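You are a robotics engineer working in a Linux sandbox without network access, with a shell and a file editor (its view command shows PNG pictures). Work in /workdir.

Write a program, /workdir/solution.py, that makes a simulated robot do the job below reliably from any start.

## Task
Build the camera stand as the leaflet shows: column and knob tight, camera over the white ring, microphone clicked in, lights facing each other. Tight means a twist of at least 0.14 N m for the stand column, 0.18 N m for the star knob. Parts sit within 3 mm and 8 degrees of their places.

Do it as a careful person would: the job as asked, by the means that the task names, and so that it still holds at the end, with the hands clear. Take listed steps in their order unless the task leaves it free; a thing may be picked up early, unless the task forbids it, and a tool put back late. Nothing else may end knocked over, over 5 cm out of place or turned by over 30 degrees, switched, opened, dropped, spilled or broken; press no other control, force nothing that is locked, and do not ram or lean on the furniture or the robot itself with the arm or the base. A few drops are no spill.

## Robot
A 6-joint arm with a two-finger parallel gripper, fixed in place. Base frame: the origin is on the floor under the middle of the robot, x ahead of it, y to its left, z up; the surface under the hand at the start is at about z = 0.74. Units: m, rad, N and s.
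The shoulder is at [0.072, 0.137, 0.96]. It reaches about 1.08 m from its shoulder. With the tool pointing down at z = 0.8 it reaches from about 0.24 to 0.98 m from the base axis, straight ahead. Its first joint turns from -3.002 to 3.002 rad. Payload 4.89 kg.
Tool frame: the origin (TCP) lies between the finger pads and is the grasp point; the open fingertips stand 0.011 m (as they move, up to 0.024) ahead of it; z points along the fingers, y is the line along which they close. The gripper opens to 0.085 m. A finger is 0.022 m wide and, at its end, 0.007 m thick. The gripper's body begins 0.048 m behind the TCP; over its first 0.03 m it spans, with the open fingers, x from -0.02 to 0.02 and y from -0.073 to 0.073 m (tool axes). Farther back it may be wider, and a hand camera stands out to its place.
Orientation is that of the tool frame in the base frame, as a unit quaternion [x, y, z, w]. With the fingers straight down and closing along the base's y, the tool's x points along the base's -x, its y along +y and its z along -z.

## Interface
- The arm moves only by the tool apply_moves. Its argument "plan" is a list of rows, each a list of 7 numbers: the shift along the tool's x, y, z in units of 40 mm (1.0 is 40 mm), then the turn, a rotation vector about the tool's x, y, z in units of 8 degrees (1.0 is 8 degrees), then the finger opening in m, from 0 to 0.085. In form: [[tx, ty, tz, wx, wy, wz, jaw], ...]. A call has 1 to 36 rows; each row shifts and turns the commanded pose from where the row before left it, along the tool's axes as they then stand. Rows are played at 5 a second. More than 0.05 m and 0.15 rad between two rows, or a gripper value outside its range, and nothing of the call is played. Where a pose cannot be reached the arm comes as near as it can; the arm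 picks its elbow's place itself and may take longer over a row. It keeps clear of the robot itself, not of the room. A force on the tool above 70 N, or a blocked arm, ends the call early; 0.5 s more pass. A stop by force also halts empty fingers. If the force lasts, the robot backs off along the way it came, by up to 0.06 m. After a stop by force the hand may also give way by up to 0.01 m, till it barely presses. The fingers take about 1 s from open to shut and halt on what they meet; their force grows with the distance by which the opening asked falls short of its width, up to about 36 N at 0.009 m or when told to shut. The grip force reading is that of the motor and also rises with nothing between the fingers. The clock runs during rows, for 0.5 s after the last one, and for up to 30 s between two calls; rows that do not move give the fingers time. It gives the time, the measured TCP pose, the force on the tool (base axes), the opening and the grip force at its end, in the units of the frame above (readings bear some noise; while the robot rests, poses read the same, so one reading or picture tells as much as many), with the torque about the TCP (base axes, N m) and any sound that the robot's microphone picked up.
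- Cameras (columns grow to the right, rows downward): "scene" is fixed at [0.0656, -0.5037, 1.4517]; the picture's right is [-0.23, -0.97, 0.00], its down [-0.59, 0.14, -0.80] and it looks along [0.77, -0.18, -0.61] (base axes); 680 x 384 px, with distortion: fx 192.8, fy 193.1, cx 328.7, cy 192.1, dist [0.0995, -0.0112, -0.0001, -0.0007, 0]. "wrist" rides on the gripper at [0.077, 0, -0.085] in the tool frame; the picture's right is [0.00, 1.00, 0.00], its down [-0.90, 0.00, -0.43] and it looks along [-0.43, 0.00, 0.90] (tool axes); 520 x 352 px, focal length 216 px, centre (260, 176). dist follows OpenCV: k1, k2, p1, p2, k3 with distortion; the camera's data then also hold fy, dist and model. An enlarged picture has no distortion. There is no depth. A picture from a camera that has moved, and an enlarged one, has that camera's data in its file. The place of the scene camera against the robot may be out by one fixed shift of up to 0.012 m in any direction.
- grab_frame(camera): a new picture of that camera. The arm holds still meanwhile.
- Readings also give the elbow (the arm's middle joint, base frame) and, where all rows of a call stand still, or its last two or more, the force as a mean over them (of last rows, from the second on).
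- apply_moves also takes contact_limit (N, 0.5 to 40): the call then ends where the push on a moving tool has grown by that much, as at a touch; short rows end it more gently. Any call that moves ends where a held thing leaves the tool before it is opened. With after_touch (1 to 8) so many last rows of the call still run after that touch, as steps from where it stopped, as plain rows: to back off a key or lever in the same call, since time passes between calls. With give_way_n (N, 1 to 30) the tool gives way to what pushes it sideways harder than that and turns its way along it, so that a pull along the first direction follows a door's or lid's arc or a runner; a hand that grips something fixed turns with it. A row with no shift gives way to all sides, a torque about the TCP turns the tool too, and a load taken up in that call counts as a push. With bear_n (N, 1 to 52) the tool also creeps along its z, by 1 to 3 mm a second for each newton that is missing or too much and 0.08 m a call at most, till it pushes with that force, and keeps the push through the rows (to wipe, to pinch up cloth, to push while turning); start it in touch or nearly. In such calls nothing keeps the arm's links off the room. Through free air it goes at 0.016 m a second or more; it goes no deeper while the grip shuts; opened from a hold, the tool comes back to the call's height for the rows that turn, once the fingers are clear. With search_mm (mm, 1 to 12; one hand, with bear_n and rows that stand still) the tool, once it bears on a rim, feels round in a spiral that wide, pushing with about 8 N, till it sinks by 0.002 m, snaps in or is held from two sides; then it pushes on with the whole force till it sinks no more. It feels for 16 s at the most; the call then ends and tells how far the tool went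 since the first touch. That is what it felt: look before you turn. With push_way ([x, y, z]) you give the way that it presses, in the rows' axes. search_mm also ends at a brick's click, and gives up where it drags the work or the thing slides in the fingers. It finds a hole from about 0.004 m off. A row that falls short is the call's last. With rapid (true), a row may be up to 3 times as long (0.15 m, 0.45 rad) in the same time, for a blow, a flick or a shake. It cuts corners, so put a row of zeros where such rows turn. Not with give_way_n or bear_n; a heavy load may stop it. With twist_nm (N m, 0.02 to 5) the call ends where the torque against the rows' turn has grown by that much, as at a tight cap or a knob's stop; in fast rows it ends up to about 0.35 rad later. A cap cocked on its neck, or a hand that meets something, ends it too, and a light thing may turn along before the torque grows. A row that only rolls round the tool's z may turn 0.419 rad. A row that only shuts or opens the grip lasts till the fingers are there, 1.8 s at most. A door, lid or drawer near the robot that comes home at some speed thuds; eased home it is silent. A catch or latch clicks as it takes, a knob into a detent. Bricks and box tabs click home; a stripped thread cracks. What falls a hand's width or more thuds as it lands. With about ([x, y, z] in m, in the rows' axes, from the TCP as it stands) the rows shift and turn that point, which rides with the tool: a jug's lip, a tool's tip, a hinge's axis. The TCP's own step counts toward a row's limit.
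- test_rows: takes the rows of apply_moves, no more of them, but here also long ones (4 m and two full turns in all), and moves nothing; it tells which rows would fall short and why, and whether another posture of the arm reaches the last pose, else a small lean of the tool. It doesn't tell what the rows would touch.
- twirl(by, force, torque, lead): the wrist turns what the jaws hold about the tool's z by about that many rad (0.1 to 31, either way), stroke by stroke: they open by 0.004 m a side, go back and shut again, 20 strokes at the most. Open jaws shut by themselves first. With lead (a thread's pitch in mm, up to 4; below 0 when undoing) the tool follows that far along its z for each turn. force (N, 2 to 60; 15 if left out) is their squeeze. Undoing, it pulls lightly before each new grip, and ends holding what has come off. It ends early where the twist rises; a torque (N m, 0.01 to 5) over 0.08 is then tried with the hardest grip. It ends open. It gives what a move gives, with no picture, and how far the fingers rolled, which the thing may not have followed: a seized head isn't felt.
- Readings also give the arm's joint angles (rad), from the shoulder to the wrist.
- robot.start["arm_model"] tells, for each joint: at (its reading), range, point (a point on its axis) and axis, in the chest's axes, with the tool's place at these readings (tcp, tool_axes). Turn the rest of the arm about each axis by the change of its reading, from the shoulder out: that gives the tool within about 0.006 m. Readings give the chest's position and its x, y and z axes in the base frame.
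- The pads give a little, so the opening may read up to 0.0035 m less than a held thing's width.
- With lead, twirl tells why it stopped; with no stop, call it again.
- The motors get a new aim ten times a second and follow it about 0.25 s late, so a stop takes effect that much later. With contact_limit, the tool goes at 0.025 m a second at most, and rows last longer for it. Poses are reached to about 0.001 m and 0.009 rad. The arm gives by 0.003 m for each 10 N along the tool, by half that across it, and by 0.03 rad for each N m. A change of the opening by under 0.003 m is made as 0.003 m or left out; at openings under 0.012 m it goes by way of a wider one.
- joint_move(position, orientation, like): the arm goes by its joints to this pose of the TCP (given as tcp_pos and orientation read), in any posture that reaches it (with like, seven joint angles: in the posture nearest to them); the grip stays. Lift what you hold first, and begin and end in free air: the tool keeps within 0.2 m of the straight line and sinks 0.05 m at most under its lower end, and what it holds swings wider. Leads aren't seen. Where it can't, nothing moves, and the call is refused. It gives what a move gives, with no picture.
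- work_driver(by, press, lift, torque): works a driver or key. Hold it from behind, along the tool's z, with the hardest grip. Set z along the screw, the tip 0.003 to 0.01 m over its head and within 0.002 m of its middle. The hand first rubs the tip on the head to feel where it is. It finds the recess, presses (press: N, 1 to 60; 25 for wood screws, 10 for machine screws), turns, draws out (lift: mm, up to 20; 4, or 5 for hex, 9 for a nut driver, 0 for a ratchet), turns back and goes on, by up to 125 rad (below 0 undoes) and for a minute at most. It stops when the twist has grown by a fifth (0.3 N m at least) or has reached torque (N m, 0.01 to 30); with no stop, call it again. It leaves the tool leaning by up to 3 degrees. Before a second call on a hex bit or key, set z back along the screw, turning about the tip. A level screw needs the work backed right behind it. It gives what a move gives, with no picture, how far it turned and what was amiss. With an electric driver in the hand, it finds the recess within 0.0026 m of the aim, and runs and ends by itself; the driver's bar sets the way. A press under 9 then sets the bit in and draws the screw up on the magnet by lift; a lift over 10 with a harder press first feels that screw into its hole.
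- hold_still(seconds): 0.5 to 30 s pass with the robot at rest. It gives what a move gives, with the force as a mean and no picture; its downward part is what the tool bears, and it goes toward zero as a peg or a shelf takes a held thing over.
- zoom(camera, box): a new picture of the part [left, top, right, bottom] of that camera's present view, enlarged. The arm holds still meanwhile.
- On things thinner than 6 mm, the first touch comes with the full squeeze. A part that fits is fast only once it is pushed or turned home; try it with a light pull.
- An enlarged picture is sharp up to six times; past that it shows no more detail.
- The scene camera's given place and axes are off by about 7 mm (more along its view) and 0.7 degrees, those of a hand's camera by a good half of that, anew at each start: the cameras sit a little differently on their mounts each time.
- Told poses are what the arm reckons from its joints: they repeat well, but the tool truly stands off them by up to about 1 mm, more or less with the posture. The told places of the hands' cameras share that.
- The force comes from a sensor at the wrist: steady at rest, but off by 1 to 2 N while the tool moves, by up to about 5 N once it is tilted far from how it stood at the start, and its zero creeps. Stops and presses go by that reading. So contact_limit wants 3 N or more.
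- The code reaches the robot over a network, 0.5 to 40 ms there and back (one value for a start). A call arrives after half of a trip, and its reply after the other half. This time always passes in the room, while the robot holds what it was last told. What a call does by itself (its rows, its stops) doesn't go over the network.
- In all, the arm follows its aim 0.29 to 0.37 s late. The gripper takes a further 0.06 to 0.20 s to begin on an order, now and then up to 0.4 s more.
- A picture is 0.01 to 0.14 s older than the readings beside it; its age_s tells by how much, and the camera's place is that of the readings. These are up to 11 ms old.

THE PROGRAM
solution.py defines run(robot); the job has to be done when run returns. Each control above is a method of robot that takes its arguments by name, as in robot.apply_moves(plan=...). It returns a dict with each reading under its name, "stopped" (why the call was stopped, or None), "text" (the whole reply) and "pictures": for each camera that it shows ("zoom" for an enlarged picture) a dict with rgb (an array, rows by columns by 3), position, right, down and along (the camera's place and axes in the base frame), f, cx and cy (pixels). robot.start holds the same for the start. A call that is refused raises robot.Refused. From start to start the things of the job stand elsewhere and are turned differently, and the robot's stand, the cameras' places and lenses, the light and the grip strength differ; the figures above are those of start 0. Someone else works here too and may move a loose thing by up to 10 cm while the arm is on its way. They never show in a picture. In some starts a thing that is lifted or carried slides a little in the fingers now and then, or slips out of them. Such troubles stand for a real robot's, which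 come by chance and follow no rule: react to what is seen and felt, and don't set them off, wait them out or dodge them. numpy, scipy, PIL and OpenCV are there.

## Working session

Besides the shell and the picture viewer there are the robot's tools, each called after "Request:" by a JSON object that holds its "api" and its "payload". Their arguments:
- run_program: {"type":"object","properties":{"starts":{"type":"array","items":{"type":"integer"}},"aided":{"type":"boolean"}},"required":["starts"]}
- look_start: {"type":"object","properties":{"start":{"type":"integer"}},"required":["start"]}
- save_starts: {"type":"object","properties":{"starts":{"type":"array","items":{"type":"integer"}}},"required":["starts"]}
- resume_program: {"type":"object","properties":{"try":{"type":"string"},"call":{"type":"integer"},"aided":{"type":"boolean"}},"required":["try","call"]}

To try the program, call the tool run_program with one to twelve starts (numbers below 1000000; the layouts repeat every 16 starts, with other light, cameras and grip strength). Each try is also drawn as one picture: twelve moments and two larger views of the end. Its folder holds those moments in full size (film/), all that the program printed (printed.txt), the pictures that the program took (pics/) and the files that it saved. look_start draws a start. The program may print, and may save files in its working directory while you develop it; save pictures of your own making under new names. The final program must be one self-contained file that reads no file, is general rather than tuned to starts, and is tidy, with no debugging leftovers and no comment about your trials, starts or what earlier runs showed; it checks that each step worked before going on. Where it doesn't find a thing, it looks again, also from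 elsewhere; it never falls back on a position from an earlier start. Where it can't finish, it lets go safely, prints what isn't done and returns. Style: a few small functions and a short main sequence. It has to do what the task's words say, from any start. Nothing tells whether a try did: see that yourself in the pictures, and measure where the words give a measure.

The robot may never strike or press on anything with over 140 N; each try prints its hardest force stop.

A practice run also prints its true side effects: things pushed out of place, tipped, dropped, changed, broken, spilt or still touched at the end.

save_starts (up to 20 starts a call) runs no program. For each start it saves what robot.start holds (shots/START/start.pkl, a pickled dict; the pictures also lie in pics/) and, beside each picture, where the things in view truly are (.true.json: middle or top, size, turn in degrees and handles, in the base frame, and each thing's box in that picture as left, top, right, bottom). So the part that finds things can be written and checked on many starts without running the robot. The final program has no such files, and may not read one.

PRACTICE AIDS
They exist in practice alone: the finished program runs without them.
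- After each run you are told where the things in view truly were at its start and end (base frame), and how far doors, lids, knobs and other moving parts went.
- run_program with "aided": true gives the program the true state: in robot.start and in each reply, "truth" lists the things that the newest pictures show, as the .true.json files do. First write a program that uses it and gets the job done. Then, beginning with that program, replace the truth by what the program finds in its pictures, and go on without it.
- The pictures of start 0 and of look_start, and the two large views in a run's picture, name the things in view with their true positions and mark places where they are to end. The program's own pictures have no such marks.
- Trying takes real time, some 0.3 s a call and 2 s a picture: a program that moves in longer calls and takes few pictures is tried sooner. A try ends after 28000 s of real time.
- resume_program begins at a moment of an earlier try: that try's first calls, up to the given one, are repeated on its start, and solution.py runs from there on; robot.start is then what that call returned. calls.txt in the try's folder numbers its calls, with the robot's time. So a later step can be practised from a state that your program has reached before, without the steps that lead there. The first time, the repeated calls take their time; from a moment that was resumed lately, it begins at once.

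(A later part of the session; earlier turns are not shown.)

```bash
cd /workdir; F='found (cream|leaflet|film|lamp|micro|cube|white)|base base|perched|arm yaw'; for s in 114 120; do echo == $s; awk '/STATE 6 /,/STATE 7 /' runs/036_start$s/log.txt | grep -v -E "$F|  <|pressed" | cut -c1-150 | head -48; done
```

```text
== 114
[471 1250s] ===== STATE 6 counterweight
[472 1254s] grip counterweight 0.31 direct 0.31 lean 15 stop None
[479 1262s] inspect counterweight 0.65 err [ 0.6 -0.3 -0.5] tilt 18v18 [-0.278 -0.632 -0.584]
[479 1262s] grip counterweight 0.32 direct 0.32 lean 15 stop None
[483 1271s] grasped 0.0333 0.034 [-1.21 -1.45  1.29] [-0.1    0.304 -0.013]
[488 1281s] DROP counterweight [ 0.784 -0.114  0.993]
[490 1286s] TROUBLE the counterweight slipped out of the fingers
[534 1367s] found counterweight 0.4 err [ 20.1 -75.7   0.3] tilt 24v90 BAD 0.4 [0.31]
[540 1408s] TROUBLE the counterweight can't be gripped where it lies
[580 1495s] found counterweight 0.35 err [242.2 -96.   -4. ] tilt 13v90 BAD 0.25 [0.34]
[586 1534s] TROUBLE the counterweight can't be gripped where it lies
[627 1622s] found counterweight 0.31 err [ 0.4  3.7 -2. ] tilt 0v90 BAD 0.25 [0.35]
[634 1662s] grip counterweight 0.36 direct 0.36 lean 15 stop None
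[649 1687s] inspect counterweight 0.2 err [-1.2  7.   5.4] tilt 0v90 BAD [-1.5  3.2  7.4]
[649 1687s] TROUBLE the counterweight is not where it was
[693 1770s] found counterweight 0.38 err [-338.1 -100.6   16.7] tilt 90v90 BAD 0.25 [0.25]
[699 1809s] grip counterweight 2.73 direct inf lean 105 stop [[0.707, 0.707, 0.0], [0.595, 0.177, 0.765]]
[711 1836s] inspect counterweight 0.22 err [-346.2 -108.1   19.3] tilt 90v90 BAD [-8.1 -7.5  2.6]
[711 1836s] TROUBLE the counterweight is not where it was
[754 1917s] found counterweight 0.34 err [-402.1  471.9   17.2] tilt 90v90 BAD 0.25 [0.23]
[759 1955s] grip counterweight 1.53 direct 1.53 lean 45 stop None
[768 1968s] inspect counterweight 0.15 err [-408.8  475.4   19.5] tilt 105v90 BAD [-6.7  3.5  2.3]
[768 1968s] TROUBLE the counterweight is not where it was
[812 2049s] found counterweight 0.31 err [ 1.2  4.4 -1.9] tilt 0v90 BAD 0.25 [0.24]
[818 2088s] grip counterweight 0.36 direct 0.36 lean 15 stop None
[833 2113s] inspect counterweight 0.24 err [0.9 6.6 5.7] tilt 20v90 BAD [-0.2  2.2  7.6]
[833 2113s] TROUBLE the counterweight is not where it was
[878 2198s] found counterweight 0.3 err [  19.3 -118.9   -7.6] tilt 0v90 BAD 0.25 [0.24]
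[884 2237s] TROUBLE the counterweight can't be gripped where it lies
[932 2363s] TROUBLE the counterweight is nowhere to be seen
[975 2448s] found counterweight 0.39 err [-313.6  573.8   16.9] tilt 90v90 BAD 0.25 [0.25]
[982 2488s] grip counterweight 2.62 direct 3.47 lean 90 stop [[0.707, 0.707, 0.0], [0.596, 0.177, 0.765]]
[989 2510s] inspect counterweight 0.13 err [-306.   560.7   10.8] tilt 90v90 BAD [  7.6 -13.1  -6.1]
[989 2510s] TROUBLE the counterweight is not where it was
[1037 2628s] TROUBLE the counterweight is nowhere to be seen
[1083 2747s] TROUBLE the counterweight is nowhere to be seen
[1083 2747s] CRASH Traceback (most recent call last):
  File "solution.py", line 1639, in run
    try: body(w)
         ~~~~^^^
  File "solution.py", line 1659, in body
    build(w)
    ~~~~~^^^
  File "solution.py", line 1545, in build
    persist(worker, mount, step)
    ~~~~~~~^^^^^^^^^^^^^^^^^^^^^
  File "solution.py", line 1537, in persist
    raise Trouble("the same step failed again and again")
== 120
[680 1695s] ===== STATE 6 counterweight
[681 1698s] grip counterweight 0.23 direct 0.23 lean 0 stop None
[687 1706s] inspect counterweight 0.67 err [-0.3 -0.5 -0.4] tilt 0v0 [ 0.072  0.057 -0.51 ]
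[687 1706s] grip counterweight 0.2 direct 0.2 lean 0 stop None
[690 1714s] grasped 0.0311 0.034 [-0.34  0.52  0.17] [-0.157 -0.241 -0.419]
[693 1720s] DROP counterweight [ 0.662 -0.351  1.016]
[695 1726s] TROUBLE the counterweight slipped out of the fingers
[736 1805s] found counterweight 0.32 err [-5.6 -0.8 -1. ] tilt 0v90 BAD 0.25 [0.31]
[742 1845s] grip counterweight 0.33 direct 0.33 lean 0 stop None
[755 1870s] inspect counterweight 0.28 err [-7.  -2.6  2. ] tilt 0v90 BAD [-1.4 -1.8  3. ]
[755 1870s] TROUBLE the counterweight is not where it was
[801 1943s] found counterweight 0.32 err [-82.4 241.8  11.3] tilt 80v90 BAD 0.25 [0.32]
[808 1984s] grip counterweight 2.58 direct 5.41 lean 105 stop [[1.0, -0.0, 0.0], [0.641, 0.009, 0.765]]
[817 2004s] inspect counterweight 0.22 err [-74.5 241.3  19.3] tilt 90v90 BAD [ 7.9 -0.5  8. ]
[817 2004s] TROUBLE the counterweight is not where it was
[860 2086s] found counterweight 0.33 err [-112.3  716.9    9.3] tilt 86v90 BAD 0.25 [0.21]
[867 2127s] grip counterweight 1.38 direct 1.38 lean 45 stop None
[874 2139s] inspect counterweight 0.18 err [-111.7  718.2    8.3] tilt 72v90 BAD [ 0.589  1.288 -0.962]
[874 2139s] TROUBLE the counterweight is not where it was
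[917 2219s] found counterweight 0.58 err [-0.1 -0.2 -0.5] tilt 90v90 0.4 [0.31]
[924 2260s] grip counterweight 8.6 direct inf lean 120 stop [[-0.707, -0.707, 0.0], [0.66, 0.017, 0.765]]
[931 2276s] inspect counterweight 0.72 err [ 0.1 -0.6 -0.8] tilt 90v90 [ 0.17  -0.355 -0.33 ]
[931 2276s] grip counterweight 7.37 direct inf lean 120 stop [[-0.707, -0.707, 0.0], [0.66, 0.017, 0.765]]
[935 2290s] grasped 0.0311 0.034 [-0.47 -0.45  1.45] [-0.038 -0.014  0.389]
[936 2293s] TROUBLE there is no clear way for the hand
[946 2308s] parent camera arm 0.72 err [ 0.3 -0.3  0.2] tilt 0v0 yaw 0.0 [0.847 0.389 0.205] -0.1
[947 2308s] held counterweight 0.54 err [-0.5 -0.4 -0.9] tilt 83v98 BAD 0 [0.54 0.55 0.58] [ 0.061 -0.108  0.18 ] [ 0.003 -1.011  0.005]
[947 2308s] TROUBLE the counterweight doesn't sit in the fingers as it should
[950 2313s] held counterweight 0.53 err [ 0.2 -0.1 -0.8] tilt 90v91 0 [0.53 0.55 0.58] [ 0.132 -0.311  0.278] [ 0.067 -0.085 -0.087]
[953 2319s] set down [ 0.4  0.1 -2.2] [-0.2 -0.7 -0.2]
[963 2338s] grip counterweight 2.02 direct 2.02 lean 60 stop None
[970 2348s] inspect counterweight 0.66 err [-0.5 -0.3 -0.3] tilt 90v90 [-1.164 -0.599  0.877]
[970 2348s] grip counterweight 2.01 direct 2.01 lean 60 stop None
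[974 2356s] grasped 0.0311 0.034 [-0.53 -0.36 -0.81] [ 0.68  -0.023  0.06 ]
[985 2374s] parent camera arm 0.75 err [ 0.1 -0.2 -0.6] tilt 0v0 yaw -0.0 [-0.229  0.167 -0.604] 0.0
[986 2374s] held counterweight 0.6 err [0.7 0.2 2.3] tilt 2v177 BAD 0 [0.6  0.71 0.73] [-0.771 -0.139 -0.503] [-0.  -1.7 -0. ]
[988 2376s] trimmed [ 0.5  0.1 27.5]
[990 2382s] lowered [0.3 0.6 2.9] [ 0.1 -1.4 -1.7] 0
[1000 2395s] inspect counterweight 0.83 err [ 0.1  0.  -0.4] tilt 0v180 BAD [-0.8 -0.7 -2.7]
[1000 2395s] misfit [ 0.789 -0.447  0.   ]
[1000 2395s] ===== STATE 7 cube camera
```

```bash
cd /workdir; ls; wc -l src/*.py; cat dev/mk.sh; cat dev/final.py; cat dev/e8.py
```

```text
dev
final_v1.py
pics
runs
shots
solution.py
src
src_v1
src_v2
src_v3
src_v4
start0
   82 src/a_geom.py
  103 src/b_shape.py
  104 src/c_parts.py
  194 src/d_view.py
  227 src/e_find.py
  140 src/f_arm.py
  160 src/g_plan.py
  268 src/h_work.py
  295 src/i_job.py
 1573 total
#!/bin/bash
# usage: mk.sh [experiment file]
cd /workdir
cat src/*.py dev/x_log.py $1 > solution.py
python3 -c "import ast;ast.parse(open('/workdir/solution.py').read())"
import glob,re,ast
s="".join(open(f).read().rstrip('\n')+'\n\n\n' for f in sorted(glob.glob('/workdir/src/*.py'))).rstrip('\n')+'\n'
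out=[]
for l in s.split('\n'):
    t=l.strip()
    if re.match(r'(log|check|dump)\(',t) or t.startswith('raw = ') or re.match(r'seen = Thing\(.*; seen\.score',t): continue
    out.append(l)
s='\n'.join(out)
a="    if not worker.built:\n        worker.take_stock()\n    for step in STEPS[len(worker.built) - 1:]:\n"
assert a in s
s=s.replace(a,"    worker.take_stock()\n    for step in STEPS:\n")
ast.parse(s); open('/workdir/solution.py','w').write(s)
print(len(s.split('\n')),'lines; longest',max(map(len,s.split('\n'))))
run=harness(build)
```

```bash
cd /workdir; cat src/a_geom.py src/b_shape.py src/c_parts.py
```

```text
"""Builds the camera stand of the leaflet from the parts that lie on the table.

Every thing is a model made of boxes and discs. The models are fitted to the edges in the wrist camera's pictures,
and grasps and paths are checked against them. Poses are 4 x 4 matrices; the models' sizes are given in mm.
"""
from collections import namedtuple
from contextlib import suppress
from functools import cache
from itertools import islice, product

import cv2
import numpy as np
from scipy.ndimage import map_coordinates
from scipy.spatial.transform import Rotation

MM = 0.001
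DEG = np.pi / 180
X, Y, Z = np.eye(3)
TABLE = 0.74


class Trouble(Exception):
    """A step did not work out."""


class Lost(Trouble):
    """A thing is not where it was thought to be."""


# ---------------------------------------------------------------- geometry

def shift(offset):
    pose = np.eye(4)
    pose[:3, 3] = offset
    return pose


def turn(vector):
    pose = np.eye(4)
    pose[:3, :3] = Rotation.from_rotvec(vector).as_matrix()
    return pose


def turn_about(point, vector):
    return shift(point) @ turn(vector) @ shift(-np.asarray(point))


def inverse(pose):
    return np.linalg.inv(pose)


def carry(pose, points):
    return points @ np.swapaxes(pose[..., :3, :3], -1, -2) + (pose[:3, 3] if pose.ndim == 2 else pose[..., None, :3, 3])


def unit(vectors):
    return vectors / (np.linalg.norm(vectors, axis=-1, keepdims=True) + 1e-12)


def length(vectors):
    return np.linalg.norm(vectors, axis=-1)


def rotation_between(a, b):
    """The rotation vector, in the axes of pose a, that turns a into b."""
    return Rotation.from_matrix(a[:3, :3].T @ b[:3, :3]).as_rotvec()


def swing(a, b):
    """The shortest rotation vector that turns direction a into direction b."""
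    across = np.cross(a, b)
    return unit(across) * np.arctan2(length(across), np.dot(a, b))


def ramp(values, low, high):
    return np.clip((values - low) / (high - low), 0, 1)


def grid(*axes):
    return np.stack(np.meshgrid(*axes, indexing="ij"), -1).reshape(-1, len(axes))


# ---------------------------------------------------------------- models

PLAIN, BLACK, RED, ORANGE, BRASS, WHITE, DARK, HIDDEN = range(8)
Solid = namedtuple("Solid", "round centre half paint fillet mark")


def box(wide, deep, low, high, paint, at=(0, 0), fillet=0.0, round=False, mark=0):
    return Solid(round, np.array([*at, (low + high) / 2]) * MM, np.array([wide, deep, high - low]) * MM / 2,
                 paint, fillet * MM, mark)


def disc(across, low, high, paint, at=(0, 0), fillet=0.0):
    return box(across, across, low, high, paint, at, fillet, round=True)


def mark(across, height, paint, at=(0, 0), facing=1, round=True):
    """An outline on a level face: the mouth of a hole or a printed line."""
    return box(across, across, height, height, paint, at, round=round, mark=facing)


def spread(half, spacing):
    count = max(2, int(2 * half / spacing))
    return ((np.arange(count) + 0.5) / count * 2 - 1) * half


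def edges_of(solid, spacing):
    """Yields (point, tangent, normal of one face, normal of the other, radius) along a solid's edges."""
    half = solid.half - solid.fillet
    if solid.round:
        count = max(12, int(2 * np.pi * half[0] / spacing))
        for angle, side in product(np.arange(count) * 2 * np.pi / count, [solid.mark] if solid.mark else [1, -1]):
            out = np.array([np.cos(angle), np.sin(angle), 0])
            yield out * half[0] + side * half[2] * Z, np.cross(side * Z, out), side * Z, out, solid.fillet
        for height, side in product([] if solid.mark else spread(half[2], spacing), [1, -1]):
            yield height * Z, side * Z, 0 * Z, 0 * Z, solid.half[0]
        return
    for (i, j), a, b in product([(2, 0), (2, 1), (0, 1)], [1, -1], [1, -1]):
        if not solid.mark or (i == 2 and a == solid.mark):
            one, other = a * np.eye(3)[i], b * np.eye(3)[j]
            tangent = np.cross(one, other)
            for step in spread(half[3 - i - j], spacing) if half[3 - i - j] > 1.5 * MM else []:
                yield (one + other) * half + step * tangent, tangent, one, other, solid.fillet


class Shape:
    """A union of upright boxes and discs."""

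    def __init__(self, *solids, spacing=2.5):
        self.solids = solids = sorted(solids, key=lambda s: abs(s.mark))
        bodies = [s for s in solids if not s.mark]
        self.round, self.centres, self.halves, self.paints = (np.array([s[k] for s in bodies]) for k in range(4))
        self.low, self.high = (self.centres - self.halves).min(0), (self.centres + self.halves).max(0)
        self.middle, self.radius = (self.low + self.high) / 2, length(self.high - self.low) / 2
        rows = [(s.centre + p, t, a, b * (not s.mark) + a * abs(s.mark), r, s.paint, k)
                for k, s in enumerate(solids) if s.paint != HIDDEN for p, t, a, b, r in edges_of(s, spacing * MM)]
        self.edges = [np.array(column) for column in zip(*rows)]
        self.skin = np.array([s.centre + p + r * unit(a + b) for s in bodies for p, _, a, b, r in edges_of(s, spacing * MM)])

    def distance(self, points):
        """Signed distance of points from the surface."""
        best = np.full(points.shape[:-1], np.inf)
        for is_round, centre, half in zip(self.round, self.centres, self.halves):
            x, y, z = np.moveaxis(np.abs(points - centre), -1, 0)
            x, y = (np.hypot(x, y) - half[0], -1.0) if is_round else (x - half[0], y - half[1])
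            z = z - half[2]
            outside = np.sqrt(np.maximum(x, 0) ** 2 + np.maximum(y, 0) ** 2 + np.maximum(z, 0) ** 2)
            best = np.minimum(best, outside + np.minimum(np.maximum(np.maximum(x, y), z), 0))
        return best

    def pierce(self, starts, ways):
        """Where lines enter and leave each solid; a line that misses leaves before it enters."""
        start = starts[:, None] - self.centres
        way = np.where(np.abs(ways) < 1e-9, 1e-9, ways)[:, None]
        one, other = (-self.halves - start) / way, (self.halves - start) / way
        enter, leave = np.minimum(one, other).max(-1), np.maximum(one, other).min(-1)
        a, b = (way[..., :2] ** 2).sum(-1), (start * way)[..., :2].sum(-1)
        square = b * b - a * ((start[..., :2] ** 2).sum(-1) - self.halves[:, 0] ** 2)
        root = np.sign(square) * np.sqrt(np.abs(square))
        return (np.where(self.round, np.maximum(enter, (-b - root) / a), enter),
                np.where(self.round, np.minimum(leave, (-b + root) / a), leave))

    def hides(self, points, eye, beyond=0.0):
        enter, leave = self.pierce(points, unit(eye - points))
        return ((leave > enter) & (leave > beyond) & (enter < length(eye - points)[:, None])).any(1)

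    def outline(self, eye):
        """The edges that show from the eye: points, tangents, outward normals, paints and groups (by solid and direction)."""
        points, tangents, one, other, radii, paints, owners = self.edges
        sight = unit(eye - points)
        a, b = (one * sight).sum(1), (other * sight).sum(1)
        side, printed = ~one.any(1), (one == other).all(1) & one.any(1)
        crease = (a > 0.1) & (b > 0.1) & (printed | ((radii == 0) & (paints == PLAIN)))
        normals = unit(np.cross(tangents, sight)) * np.where((a < 0) & (b > 0), -1, 1)[:, None]
        points = points + normals * radii[:, None]
        enter, leave = self.pierce(points + 0.4 * MM * (normals * ~crease[:, None] + (one + other) * crease[:, None]), sight)
        hit = (leave > enter) & (owners[:, None] != np.arange(len(self.round)))
        alike = hit & (self.paints == paints[:, None]) & (paints != PLAIN)[:, None]
        shows = ((a * b < 0) | side | crease) & ~(hit & (leave > 1.2 * MM)).any(1) & ~alike.any(1)
        shows &= np.abs((tangents * sight).sum(1)) < 0.93
        groups = 3 * owners + np.abs(tangents).argmax(1)
        return points[shows], tangents[shows], normals[shows], paints[shows], groups[shows]


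def frame(outer, inner, low, high, paint, at):
    """Four walls round a square opening."""
    wall, middle = (outer - inner) / 2, (outer + inner) / 4
    return [solid for s in (middle, -middle) for solid in (box(outer, wall, low, high, paint, (at[0], at[1] + s)),
                                                           box(wall, outer, low, high, paint, (at[0] + s, at[1])))]


def tipped(up, towards, *angles):
    return [up * np.cos(angle * DEG) + towards * np.sin(angle * DEG) for angle in angles]


def ring(across, height, bore, paint, fillet=0.0):
    return Shape(disc(across, 0, height, paint, fillet=fillet), mark(bore, height, PLAIN), mark(bore, 0, PLAIN, facing=-1))


class Kind:
    """A kind of thing, in its own frame.

    rests: the sides that may be up, the usual one first. spins: how many turns about z look the same.
    holds: places for the fingers. slants: the ways that may be up where it lies askew.
    """

    def __init__(self, name, shape, rests=(Z,), spins=1, holds=(), slants=()):
        self.name, self.shape, self.rests, self.spins = name, shape, rests, spins
        self.holds, self.slants = holds, slants
        self.turns = np.array([turn(k * 2 * np.pi / spins * Z) for k in range(spins)])


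# A place for the fingers on a part, the best balanced one first. One that isn't firm only serves to fetch the part.
Hold = namedtuple("Hold", "height width yaw along leans firm roll", defaults=[0, 0, range(-165, 181, 15), True, 0])
ROUND = 24
STUD, WHITE_RING, SOCKETS = (0, 70), (0, -45), [(115, -45), (-115, -45)]
PIN, JACK, CRADLE = (0, 70), (0, -60), (0, -115)
POST_HOLDERS, MIC_HOLDER = [(-80, 115), (-20, 115)], (-75, 110)

BASE = Kind("base", Shape(
    box(280, 220, 0, 18.3, HIDDEN), box(280, 220, 18, 18, DARK, mark=1),
    disc(44, 18, 25, PLAIN, STUD), disc(10, 25, 37, PLAIN, STUD),
    mark(101.5, 18.6, WHITE, WHITE_RING), mark(93.5, 18.6, DARK, WHITE_RING),
    *[box(26, 26, 18, 41, BLACK, at) for at in SOCKETS], spacing=2))
POST_BOARD = Kind("white board", Shape(
    box(260, 330, 0, 8, PLAIN), *[box(28, 28, 8, 28, PLAIN, at) for at in POST_HOLDERS],
    disc(9, 8, 19, PLAIN, (70, 100)), spacing=3))
MIC_BOARD = Kind("cream board", Shape(
    box(260, 330, 0, 8, PLAIN), disc(24, 8, 20, PLAIN, MIC_HOLDER), mark(6.5, 20, DARK, MIC_HOLDER), spacing=3))
LEAFLET = Kind("leaflet", Shape(
    box(420, 3, 0, 297, WHITE), box(420, 60, 30, 297, HIDDEN, (0, 30)), spacing=4),
    [unit(np.array([0, -0.45, 0.89]))])
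COLUMN = Kind("stand column", Shape(
    disc(28, 0, 90, PLAIN), disc(30, 90, 130, BLACK), disc(12, 130, 170, PLAIN), disc(8, 170, 185, PLAIN)),
    [X, Z], ROUND,
    [Hold(68, 28), Hold(122, 30, leans=[0]),
     *[Hold(height, width, leans=(-120, -90, -60, 60, 90, 120), firm=False) for height, width in ((25, 28), (46, 28), (108, 30))]],
    tipped(X, Z, 7, -7, 13, -13, 20, -20))
COLLAR = Kind("stop collar", ring(34, 16, 13, RED, 0.5), [Z, X], ROUND, [Hold(8, 34)])
WASHER = Kind("brass washer", ring(28, 9, 13, BRASS, 0.5), [Z, X], ROUND, [Hold(5, 28)])
WEIGHT = Kind("counterweight", ring(34, 22, 10, PLAIN), [Z, X], ROUND, [Hold(12, 34)])
ARM = Kind("camera arm", Shape(
    disc(34, 0, 18, BLACK, fillet=0.5), box(22, 178, 0, 14, BLACK, (0, -3), 2), disc(8, 14, 34, PLAIN, PIN),
    disc(16, 14, 24, PLAIN, JACK), mark(7, 24, DARK, JACK),
    *frame(52, 45, 0, 18, BLACK, CRADLE), *frame(52, 28, 0, 4, BLACK, CRADLE)),
    [Z, -Z, X, -X, Y], 1,
    [Hold(7, 22, 90, -33), Hold(7, 22, 270, -33),
     *[Hold(20, 16, yaw, JACK[1], range(-45, 46, 15), False) for yaw in range(0, 360, 45)],
     *[Hold(7, 14, 90, along, firm=False, roll=roll) for along in (-34, 38) for roll in (90, -90)],
     *[Hold(7, width, yaw, along, firm=False) for along, width in ((38, 22), (CRADLE[1], 52)) for yaw in (90, 270)]],
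    [*tipped(Z, Y, 8, -8, 17, -17), *tipped(Z, X, 154, -154)])
KNOB = Kind("star knob", Shape(
    disc(21, 0, 13, BLACK), disc(37.5, 13, 30, BLACK, fillet=2.5),
    *[disc(16.5, 13, 30, BLACK, 12.7 * turn(k * 60 * DEG * Z)[:2, 0], 2.5) for k in range(6)]),
    [Z, -Z, Y, unit(np.array([0, 0.76, 0.65]))], 6, [Hold(21, 42), Hold(21, 42, 30)])
CUBE = Kind("cube camera", Shape(
    disc(24, 0, 8, BLACK), box(42, 42, 8, 43.7, ORANGE, fillet=3), box(34, 34, 43.7, 44, BLACK)),
    [Z, -Z, X, unit(np.array([0.64, 0, 0.77]))], 4, [Hold(30, 42)])
MIC = Kind("microphone", Shape(
    disc(6, 0, 9, BRASS), disc(16, 9, 33, BLACK), disc(22, 32, 50, BLACK, fillet=3), disc(22, 40, 64, BLACK, fillet=6.5)),
    [X], ROUND, [Hold(45, 22), *[Hold(32, 64, 0, side, [90], False, 90) for side in (-5, 0, 5)]], tipped(X, Z, 17, -17))
POST = Kind("lamp post", Shape(box(14, 14, 0, 100, PLAIN)), [Z, X], 4, [Hold(85, 14)], tipped(X, Z, 10, 20))
LIGHT = Kind("film light", Shape(
    box(26, 26, 0, 17, BLACK), box(54, 26, 16, 56, BLACK, fillet=2.5), box(48, 1.5, 19.5, 52.5, WHITE, (0, -13.7), fillet=0.7)),
    [Z, -Z, Y, -Y, X, -X], 1, [Hold(40, width, yaw) for yaw, width in ((0, 28), (90, 54), (180, 28), (270, 54))])

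ROOM = Kind("table and walls", Shape(
    box(3000, 3000, -100, 0, HIDDEN), box(200, 3000, 0, 900, HIDDEN, (620, 0)),
    *[box(1500, 200, 0, 900, HIDDEN, (0, side * 800)) for side in (1, -1)], spacing=300))

CAMERA_MOUNT = shift([0.0767, 0, -0.0843]) @ turn(-25.5 * DEG * Y) @ turn(90 * DEG * Z)


def fingertip(jaw):
    """How far the fingertips stand ahead of the TCP at this opening."""
    return np.sqrt(0.0575 ** 2 - (jaw / 2 - 0.0055) ** 2) - 0.033


def hand_shape(jaw, margin=1.0):
    """The fingers, their links and the palm, in the tool frame."""
    tip, gap = fingertip(jaw) / MM, jaw / MM / 2
    solids = [box(76, 76, -140, -48, HIDDEN, round=True)]
    for side in (1, -1):
        solids += [box(22 + 2 * margin, 8 + 2 * margin, tip - 38, tip + margin, HIDDEN, (0, side * (gap + 4))),
                   box(40, 32, tip - 75, tip - 36, HIDDEN, (0, side * (gap + 15)))]
    return Shape(*solids)
```

```bash
cd /workdir; cat src/d_view.py src/e_find.py
```

```text
# ---------------------------------------------------------------- pictures and fitting

def paint_match(rgb):
    """How well colours agree with each paint, from 0 to 1; the last axis runs over the paints."""
    red, green, blue = np.moveaxis(rgb, -1, 0)
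    bright, anything = rgb.max(-1), np.ones(red.shape, np.float32)
    chroma = (bright - rgb.min(-1)) / (bright + 20)
    hue = (green - blue) / (np.abs(red - blue) + 5)
    warm = ramp(chroma, 0.25, 0.42) * (red > green) * (red > blue)
    return np.stack([anything,
                     ramp(bright, 105, 70) * ramp(chroma, 0.4, 0.25),
                     warm * ramp(hue, 0.22, 0.13),
                     warm * ramp(hue, 0.1, 0.18) * ramp(hue, 0.55, 0.45),
                     warm * ramp(hue, 0.45, 0.55),
                     ramp(bright, 60, 100) * ramp(chroma, 0.35, 0.22),
                     anything], -1)


def unhidden(points, eye, things, beyond=0.0):
    """Which points the eye sees past these (shape, pose) pairs."""
    shows = np.ones(len(points), bool)
    for shape, pose in things:
        back = inverse(pose)
        shows[shows] = ~shape.hides(carry(back, points[shows]), carry(back, eye), beyond)
    return shows


class View:
    """A picture of the wrist camera, with the hand as it stood."""
    mount_error = np.eye(4)

    def __init__(self, picture, jaw):
        self.rgb = cv2.GaussianBlur(picture["rgb"].astype(np.float32), (0, 0), 0.7)
        self.told = shift(picture["position"])
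        self.told[:3, :3] = Rotation.from_matrix(np.array([picture[k] for k in ("right", "down", "along")]).T).as_matrix()
        self.focal, self.centre = picture["f"], np.array([picture["cx"], picture["cy"]]) - 0.5
        self.tool = self.told @ inverse(CAMERA_MOUNT)
        self.hand, self.held = hand_shape(jaw), []

    @property
    def pose(self):
        return self.told @ View.mount_error

    def project(self, points):
        local = carry(inverse(self.pose), points)
        depth = np.maximum(local[..., 2], 0.01)
        return local[..., :2] / depth[..., None] * self.focal + self.centre, depth

    def contains(self, pixels, margin=2):
        return ((pixels > margin) & (pixels < np.array(self.rgb.shape[1::-1]) - 1 - margin)).all(-1)

    def sees(self, points, others):
        eye = self.pose[:3, 3]
        return (self.contains(self.project(points)[0], 4) & unhidden(points, eye, [(self.hand, self.tool), *self.held]) &
                unhidden(points, eye, others, 2.5 * MM))

    def free_of_hand(self):
        """A mask of the pixels that the fingers don't cover."""
        mask = np.zeros(self.rgb.shape[:2], np.uint8)
        mask[3:-3, 3:-3] = 1
        for centre, half in zip(self.hand.centres[1:], self.hand.halves[1:]):
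            corners = carry(self.tool, centre + (half + 2 * MM) * grid(*[[-1, 1]] * 3))
            cv2.fillConvexPoly(mask, cv2.convexHull(self.project(corners)[0].astype(np.int32)), 0)
        return mask

    def colours(self, pixels):
        return cv2.remap(self.rgb, pixels.astype(np.float32), None, cv2.INTER_LINEAR, borderMode=cv2.BORDER_REPLICATE)


SAMPLES, EDGE_ERROR = 16, 0.25 * MM
Edges = namedtuple("Edges", "points pulls offsets strength pixel groups")


def measure_edges(shape, pose, view, reach, others=()):
    """Looks across each visible edge of a model for edges in the picture that suit its paint."""
    eye = view.pose[:3, 3]
    pixel, depth = view.project(carry(pose, shape.middle))
    if not view.contains(pixel, -view.focal * shape.radius / depth):
        return None
    points, tangents, normals, paints, groups = shape.outline(carry(inverse(pose), eye))
    points, tangents, normals = carry(pose, points), tangents @ pose[:3, :3].T, normals @ pose[:3, :3].T
    shows = view.sees(points, others)
    if shows.sum() < 6:
        return None
    points, tangents, normals, paints, groups = (a[shows] for a in (points, tangents, normals, paints, groups))
    pixels = view.project(points)[0]
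    along = unit(view.project(points + tangents * MM)[0] - pixels)
    across = along[:, ::-1] * [1, -1]
    gain = ((view.project(points + normals * 0.1 * MM)[0] - pixels) * across).sum(1) / (0.1 * MM)
    across, pixel = across * np.sign(gain)[:, None], 1 / np.abs(gain)
    stride = max(1.0, reach / np.median(pixel) / 25)
    count = int(np.clip(reach / np.median(pixel) / stride, 3, 25))
    steps = np.arange(-count - 3, count + 4) * stride
    line = pixels[:, None] + steps[:, None] * across[:, None]
    profile = sum(view.colours(line + k * along[:, None]) for k in (-2, -1, 0, 1, 2)) / 5
    change = (profile[:, 2:] - profile[:, :-2]) / (profile[:, 2:] + profile[:, :-2] + 60).mean(-1, keepdims=True)
    polarity = np.select([np.isin(paints, (BLACK, DARK)), paints == WHITE], [1, -1], 0)[:, None]
    slope = np.where(polarity != 0, np.maximum(change.mean(-1) * polarity, 0), length(change) / 1.7)
    before, here, after = slope[:, 1:-3], slope[:, 2:-2], slope[:, 3:-1]
    inside = np.take_along_axis(paint_match(profile[:, :-6]), paints[:, None, None], -1)[..., 0]
    strength = (here >= before) * (here > after) * here ** 2 / (here ** 2 + 0.025 ** 2) * inside
    fraction = np.clip((after - before) / (2 * (2 * here - before - after) + 1e-9), -0.5, 0.5)
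    offsets = (steps[3:-3] + fraction * stride) * pixel[:, None]
    return Edges(points, normals, offsets, strength * (0.6 + 0.4 * ramp(here, 0, 0.15)), pixel * stride, groups)


def balance(groups):
    """Weights that keep long edges from outvoting short ones."""
    weights = 1 / np.sqrt(np.bincount(groups)[groups])
    return weights / weights.sum()


def pull(edges, moved, width):
    """For each model edge: the offset of the picture's edge that it is drawn to, and the weight of that."""
    width = np.maximum(width, 0.9 * edges.pixel)[:, None]
    weights = edges.strength * np.exp(-0.5 * ((edges.offsets - moved[:, None]) / width) ** 2)
    precision = SAMPLES * balance(edges.groups) / np.maximum(EDGE_ERROR, 0.9 * edges.pixel) ** 2
    return (weights * edges.offsets).sum(1) / (weights.sum(1) + 1e-9), weights.max(1) * precision


def solve(found, jacobians, slack, drift, reach):
    """Annealed least squares over the edges of several views, with a prior that undoes the drift so far."""
    step, prior = np.zeros(len(slack)), np.diag(1 / np.square(slack))
    for width in np.geomspace(reach * 0.6, max(reach / 5, EDGE_ERROR), 7):
        matrix, vector = prior.copy(), -prior @ drift
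        for edges, jacobian in zip(found, jacobians):
            offsets, weights = pull(edges, jacobian @ step, width)
            matrix += jacobian.T @ (jacobian * weights[:, None])
            vector += jacobian.T @ (weights * offsets)
        step = np.linalg.solve(matrix, vector)
    return step


def rigid_jacobian(edges, centre, axes=np.eye(3)):
    """How the edges move with a shift along and a turn about axes through the centre."""
    return np.hstack([edges.pulls @ axes, np.cross(edges.points - centre, edges.pulls) @ axes])


def agreement(shape, pose, views, others=(), width=0.6 * MM, few=12):
    """The share of a model's visible edges that the pictures bear out; it falls where only a few are visible."""
    found = [e for e in (measure_edges(shape, pose, v, 3 * width, others) for v in views) if e]
    if not found:
        return 0.0
    support = np.concatenate([(e.strength * np.exp(-0.5 * (e.offsets / np.maximum(width, e.pixel)[:, None]) ** 2)).max(1)
                              for e in found])
    return support @ balance(np.concatenate([e.groups for e in found])) * len(support) / (len(support) + few)


def colour_agreement(shape, pose, views, others=()):
    """How well the colours inside a model's outline suit its paints, the worst paint counting most."""
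    inner = (shape.centres[:, None] + shape.halves[:, None] * grid(*[[-0.6, 0, 0.6]] * 3)).reshape(-1, 3)
    totals = np.ones((2, HIDDEN + 1))
    for view in views:
        eye = carry(inverse(pose), view.pose[:3, 3])
        enter, leave = shape.pierce(eye + 0 * inner, unit(inner - eye))
        enter[leave < enter] = 9
        points, paints = carry(pose, eye + unit(inner - eye) * enter.min(1)[:, None]), shape.paints[enter.argmin(1)]
        shows = view.sees(points, others) & (paints != HIDDEN)
        match = paint_match(view.colours(view.project(points)[0][None])[0])[shows, paints[shows]]
        totals += [np.bincount(paints[shows], weights, HIDDEN + 1) for weights in (match, None)]
    return (totals[0] / totals[1]).min()


def fit(shape, pose, views, slack, reach, others=(), axes=np.eye(3), centre=None):
    """Moves a model onto the pictures' edges. slack: the spread of its pose along and about the given axes.

    The outline may also look a little too wide or narrow all round, which must not be taken for nearness.
    """
    drift, centre = np.zeros(7), shape.middle if centre is None else centre
    while True:
        found = [e for e in (measure_edges(shape, pose, v, reach, others) for v in views) if e]
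        point = carry(pose, centre)
        jacobians = [np.column_stack([rigid_jacobian(e, point, axes), np.ones(len(e.points))]) for e in found]
        step = solve(found, jacobians, [*slack, 0.15 * MM], drift, reach)
        pose = shift(axes @ step[:3]) @ turn_about(point, axes @ step[3:6]) @ pose
        drift[:6] += step[:6]
        if reach < 1.3 * MM:
            return pose
        reach *= 0.55


def calibrate(shape, pose, views):
    """Finds how the camera sits on its mount from pictures, taken from all sides, of a thing that lies on the table."""
    slack, drift = [0.02, 0.02, 1e-5, 1e-4, 1e-4, 0.05] + [8 * MM] * 3 + [0.015] * 3, np.zeros(12)
    for reach in np.array([14, 10, 7, 4, 2.5, 1.5, 1.2]) * MM:
        seen = [(e, v.pose) for e, v in ((measure_edges(shape, pose, v, reach), v) for v in views) if e]
        jacobians = [np.hstack([rigid_jacobian(e, pose[:3, 3]), -rigid_jacobian(e, eye[:3, 3], eye[:3, :3])])
                     for e, eye in seen]
        step = solve([e for e, _ in seen], jacobians, slack, drift, reach)
        pose, drift = shift(step[:3]) @ turn_about(pose[:3, 3], step[3:6]) @ pose, drift + step
        View.mount_error = View.mount_error @ shift(step[6:9]) @ turn(step[9:])
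    return pose


# ---------------------------------------------------------------- finding things

CELL, LAYER, LAYERS, HEADINGS = 2.5 * MM, 8 * MM, 17, 8
SLABS = (BASE, POST_BOARD, MIC_BOARD)
FURNITURE = (*SLABS, LEAFLET)


class Thing:
    """A kind of thing at a pose; it unpacks to (shape, pose)."""

    def __init__(self, kind, pose):
        self.kind, self.shape, self.pose, self.score = kind, kind.shape, pose, 0.0

    def __iter__(self):
        return iter((self.shape, self.pose))

    @property
    def middle(self):
        return carry(self.pose, self.shape.middle)

    def skin(self, count=120):
        """Points spread over the surface."""
        points = self.shape.skin
        return carry(self.pose, points[::len(points) // count + 1])

    def distance(self, points):
        return self.shape.distance(carry(inverse(self.pose), points))


def resting(shape, up, yaw=0.0):
    """The pose in which a shape rests on the plane z = 0, over the origin, with this side up."""
    pose = turn(yaw * Z) @ turn(np.pi * X if up[2] < -0.99 else swing(up, Z)) @ shift(-shape.middle)
    return shift(-carry(pose, shape.skin)[:, 2].min() * Z) @ pose


class Volume:
    """The space over the table in level layers; each cell tells which edges and paints the pictures show there."""

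    def __init__(self, views, centre, reach):
        xs, ys = (np.arange(c - r, c + r, CELL) for c, r in zip(centre, reach))
        self.corner = np.array([xs[0], ys[0], TABLE])
        self.cells = np.zeros((HEADINGS + HIDDEN, LAYERS, len(xs), len(ys)), np.uint16)
        angles = np.arange(HEADINGS, dtype=np.float32)[:, None, None] * np.float32(np.pi / HEADINGS)
        sources = [(v, v.free_of_hand(), cv2.GaussianBlur(v.rgb, (0, 0), v.focal * CELL / (v.pose[2, 3] - TABLE) / 4))
                   for v in views]
        for layer in range(LAYERS):
            points = grid(xs, ys, [TABLE + layer * LAYER]).reshape(len(xs), len(ys), 3)
            total, count = np.zeros(self.cells[:, 0].shape, np.float32), np.full(points.shape[:2], 0.3, np.float32)
            for view, free, rgb in sources:
                pixels = view.project(points)[0].astype(np.float32)
                seen = cv2.remap(free, pixels, None, cv2.INTER_NEAREST)
                left, top, wide, high = cv2.boundingRect(seen)
                if min(wide, high) < 3:
                    continue
                part = np.s_[..., top:top + high, left:left + wide]
                flat = cv2.remap(rgb, pixels[part[1:]], None, cv2.INTER_LINEAR)
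                along, across = (g / (flat.mean(-1, keepdims=True) + 30) for g in np.gradient(flat, axis=(0, 1)))
                oriented = ((along ** 2 - across ** 2).mean(-1) * np.cos(2 * angles) +
                            2 * (along * across).mean(-1) * np.sin(2 * angles))
                energy = (along ** 2 + across ** 2).mean(-1) + 0.04 ** 2
                paints = np.moveaxis(paint_match(flat), -1, 0)
                total[part] += np.concatenate([np.maximum(oriented / energy, 0), paints]) * seen[part]
                count += seen
            self.cells[:, layer] = 255 * total / count

    def mean(self, lookups, floors, size):
        """The mean of the cells at these (channel, layer, x, y) offsets, for every place on each floor."""
        total = np.zeros((floors, *size), np.uint16)
        for channel, layer, x, y in lookups.tolist():
            total += self.cells[channel, layer:layer + floors, x:x + size[0], y:y + size[1]]
        return total * np.float32(1 / 255 / len(lookups))

    def match(self, pose, outline, floors, count):
        """How well an outline in a resting pose suits each place; yields the best scores with their poses."""
        points, tangents, normals, paints = outline
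        points, tangents, normals = carry(pose, points), tangents @ pose[:3, :3].T, normals @ pose[:3, :3].T
        headings = np.round((np.arctan2(tangents[:, 1], tangents[:, 0]) / np.pi + 0.5) * HEADINGS) % HEADINGS
        inside = points - 3.5 * MM * unit(normals * [1, 1, 0])
        low = np.append(np.round(points[:, :2].min(0) / CELL - 2) * CELL, 0)
        edges, painted = (np.column_stack([channels, np.round((p - low)[:, [2, 0, 1]] / [LAYER, CELL, CELL])]).astype(int)
                          for channels, p in ((headings, points), (HEADINGS + paints, inside)))
        size = self.cells.shape[2:] - edges[:, 2:].max(0) - 2
        score = self.mean(edges, floors, size)
        coloured = painted[np.isin(paints, (BLACK, RED, ORANGE, BRASS))]
        if len(coloured):
            score *= 0.15 + self.mean(coloured[:16], floors, size)
        best = score.max(0)
        for _ in range(count):
            _, value, _, (y, x) = cv2.minMaxLoc(best)
            yield value, shift(self.corner - low + [x * CELL, y * CELL, score[:, x, y].argmax() * LAYER]) @ pose
            cv2.circle(best, (y, x), 8, 0, -1)

    def candidates(self, kind, up, floors):
        """Yields the likely poses of a kind of thing with this side up, the best first."""
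        found, shape, rest = [], kind.shape, resting(kind.shape, up)
        sides = [shape.outline(carry(inverse(rest), eye)) for eye in grid([-1, 1], [-1, 1], [4])]
        *outline, groups = (np.concatenate(column) for column in zip(*sides))
        keep = np.flatnonzero((np.abs(outline[1] @ up) < 0.92) & (carry(rest, outline[0])[:, 2] < (LAYERS - floors) * LAYER))
        keep = np.random.default_rng(0).choice(keep, min(len(keep), 64), False, balance(groups[keep]))
        spins = kind.spins if abs(up[2]) > 0.99 else 1
        yaws = np.arange(0, 2 * np.pi / spins - 1e-6, min(8 * MM / shape.radius, 15 * DEG))
        for yaw in yaws:
            found += self.match(turn(yaw * Z) @ rest, [column[keep] for column in outline], floors, 2 + 24 // len(yaws))
        chosen = []
        for _, pose in sorted(found, key=lambda entry: -entry[0])[:100]:
            if not any(alike(kind, pose, other) for other in chosen):
                chosen.append(pose)
                yield pose


def blackness(views, level, rises):
    """For a level grid of points, raised by each of the rises: the share of the pictures that show black there."""
    totals = np.zeros((*level.shape[:2], len(rises), 2), np.float32)
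    for view in views:
        free = view.free_of_hand().astype(np.float32)
        layers = np.dstack([paint_match(view.rgb)[..., BLACK] * free, free])
        for k, rise in enumerate(rises):
            totals[:, :, k] += cv2.remap(layers, view.project(level + rise * Z)[0].astype(np.float32), None, cv2.INTER_NEAREST)
    return totals[..., 0] / (totals[..., 1] + 0.5)


def black_rods(views, middle, span, known):
    """Yields the middles and directions of the blackest rods in the space round a place, whichever way they point."""
    cell, low = 5 * MM, np.array([*(middle[:2] - [0.34, 0.6]), TABLE])
    level = low + cell * grid(np.arange(150), np.arange(240), [0]).reshape(150, 240, 3)
    black = blackness(views, level, cell * np.arange(52)) ** 3 + 1e-6
    dark = np.argwhere(black >= np.quantile(black, 0.98))
    for thing in known:
        black[tuple(dark[thing.distance(low + cell * dark) < 4 * MM].T)] = 1e-6
    weights = black[tuple(dark.T)].astype(float) ** 2
    one, other = np.random.default_rng(0).choice(dark, (2, 200000), p=weights / weights.sum())
    middles, ways = (one + other) / 2, unit(other - one)
    scores = sum(map_coordinates(black, (middles + along / cell * ways).T, order=1)
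                 for along in np.linspace(-span / 2, span / 2, 24)) * (length(other - one) > 0.04 / cell)
    for _ in range(2):
        best = scores.argmax()
        yield low + cell * middles[best], ways[best]
        scores[(length(middles - middles[best]) < 0.08 / cell) & (np.abs(ways @ ways[best]) > 0.95)] = 0


def propped_arms(views, middle, known):
    """Yields likely poses of the camera arm, also where it leans steeply on something."""
    shape = ARM.shape
    for centre, way in black_rods(views, middle, (shape.high - shape.low)[1], known):
        near = sorted(views, key=lambda view: -view.sees(centre + np.arange(-4, 5)[:, None] * 0.025 * way, []).sum())[:6]
        tried = []
        for end, roll in product((1, -1), range(0, 360, 30)):
            pose = shift(centre) @ turn(swing(Y, end * way)) @ turn(roll * DEG * Y) @ shift(-shape.middle * Y - 7 * MM * Z)
            tried.append(fit(shape, pose, near, [8 * MM] * 3 + [0.2] * 3, 20 * MM, known))
        yield from sorted(tried, key=lambda pose: -agreement(shape, pose, near, known, MM))[:3]


def alike(kind, a, b):
    apart = length(carry(a, kind.shape.middle) - carry(b, kind.shape.middle))
    angle = length(swing(a[:3, 2], b[:3, 2]) if kind.spins > 1 else rotation_between(a, b))
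    return apart < 12 * MM and angle < 25 * DEG


def overlap(a, b, depth=3 * MM):
    if length(a.middle - b.middle) > a.shape.radius + b.shape.radius:
        return False
    return min(one.distance(np.vstack([other.skin(), carry(other.pose, other.shape.centres)])).min()
               for one, other in ((a, b), (b, a))) < -depth


def heights(points, things):
    """How high points are over the table, a board or the base."""
    floor = np.full(len(points), TABLE)
    for slab in (thing for thing in things if thing.kind in SLABS):
        half = slab.shape.halves[0]
        floor[(np.abs(carry(inverse(slab.pose), points)[:, :2]) < half[:2] - 4 * MM).all(1)] = TABLE + 2 * half[2]
    return points[:, 2] - floor


def settle(kind, pose, views, known, tilt=0.15):
    """Fits a roughly placed thing, which may not sink into what it lies on, and scores it."""
    near = [other for other in known if other.distance(carry(pose, kind.shape.middle)) < 0.1 + kind.shape.radius]
    flat, free = [5 * MM, 5 * MM, 1e-5, 1e-4, 1e-4, 0.05], [3 * MM] * 3 + [tilt, tilt, 0.15]
    thing = Thing(kind, fit(kind.shape, pose, views, flat if kind in FURNITURE else free, 7 * MM, near))
    if kind not in FURNITURE and heights(thing.skin(), near).min() < -3 * MM:
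        grounded = shift(-heights(Thing(kind, pose).skin(), near).min() * Z) @ pose
        thing.pose = fit(kind.shape, grounded, views, flat, 7 * MM, near)
    thing.score = (agreement(*thing, views, near, 0.8 * MM, 600 * kind.shape.radius) *
                   (0.6 + 0.4 * colour_agreement(*thing, views, near)))
    return thing


def levelled(thing):
    """The thing's pose, tipped onto the nearest of its sides."""
    up = thing.pose[2, :3]
    sides = [Z, -Z, unit(up * [1, 1, 0])] if thing.kind.spins > 4 else [X, Y, Z, -X, -Y, -Z]
    return turn_about(thing.middle, swing(thing.pose[:3, :3] @ max(sides, key=up.dot), Z)) @ thing.pose


def polish(thing, views, known):
    """Tries a thing tipped, rolled, flipped and slid along its length, and returns what suits the pictures best."""
    kind, pose, middle = thing.kind, thing.pose, thing.shape.middle
    tip = min(6 * MM / kind.shape.radius, 0.35)
    tips = [turn_about(thing.middle, tip * turn(k * 60 * DEG * Z)[:3, 0]) @ pose for k in range(6)]
    flips = [pose @ turn_about(middle, np.pi * axis) for axis in (X, Y, Z) if kind not in (COLLAR, WASHER, WEIGHT, POST)]
    flips += [pose @ turn_about(kind.shape.centres[1], np.pi * X)] if kind in (COLUMN, KNOB, CUBE, LIGHT) else []
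    rolls = [pose @ turn_about(7 * MM * Z, angle * DEG * Y) for angle in (-90, -40, -20, 20, 40, 90, 180) if kind is ARM]
    slides = [pose @ shift(step * MM * Z) for step in (-8, 8)]
    tried = [settle(kind, guess, views, known) for guess in [pose, *tips, *rolls, *slides, *flips]]
    best = max(tried, key=lambda t: t.score + 0.02 * t.pose[2, 2] + 0.01 * (t is tried[0]))
    level = max((settle(kind, levelled(t), views, known, 1e-4) for t in (best, thing)), key=lambda t: t.score)
    return level if level.score > best.score - 0.025 else best


def find(kind, volume, views, known, hints=(), doubted=()):
    """The things of this kind that the pictures bear out, apart from the known ones, the best first."""
    fixed = kind in FURNITURE
    solid = [thing for thing in known if kind is not BASE and (fixed or thing.kind not in (POST_BOARD, MIC_BOARD))]
    usual, *unusual = (volume.candidates(kind, up, 1 if fixed else 3) for up in [*kind.rests, *kind.slants])
    sources = [(hints, len(hints), 0.2 if kind is POST else 0.1), (usual, 8, 0.08), *[(poses, 3, 0) for poses in unusual]]
    tried = []
    for poses, count, bonus in sources:
        free = (pose for pose in poses if not any(overlap(Thing(kind, pose), other, (7 if other.kind in SLABS else 3) * MM)
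                                                  for other in solid))
        for pose in islice(free, count):
            thing = settle(kind, pose, views, known)
            if not any(overlap(thing, other) for other in solid):
                doubts = sum(other.kind is kind and alike(kind, thing.pose, other.pose) for other in doubted)
                tried.append((thing.score + bonus - 0.15 * doubts, thing))
    return [thing for _, thing in sorted(tried, key=lambda entry: -entry[0])]
```

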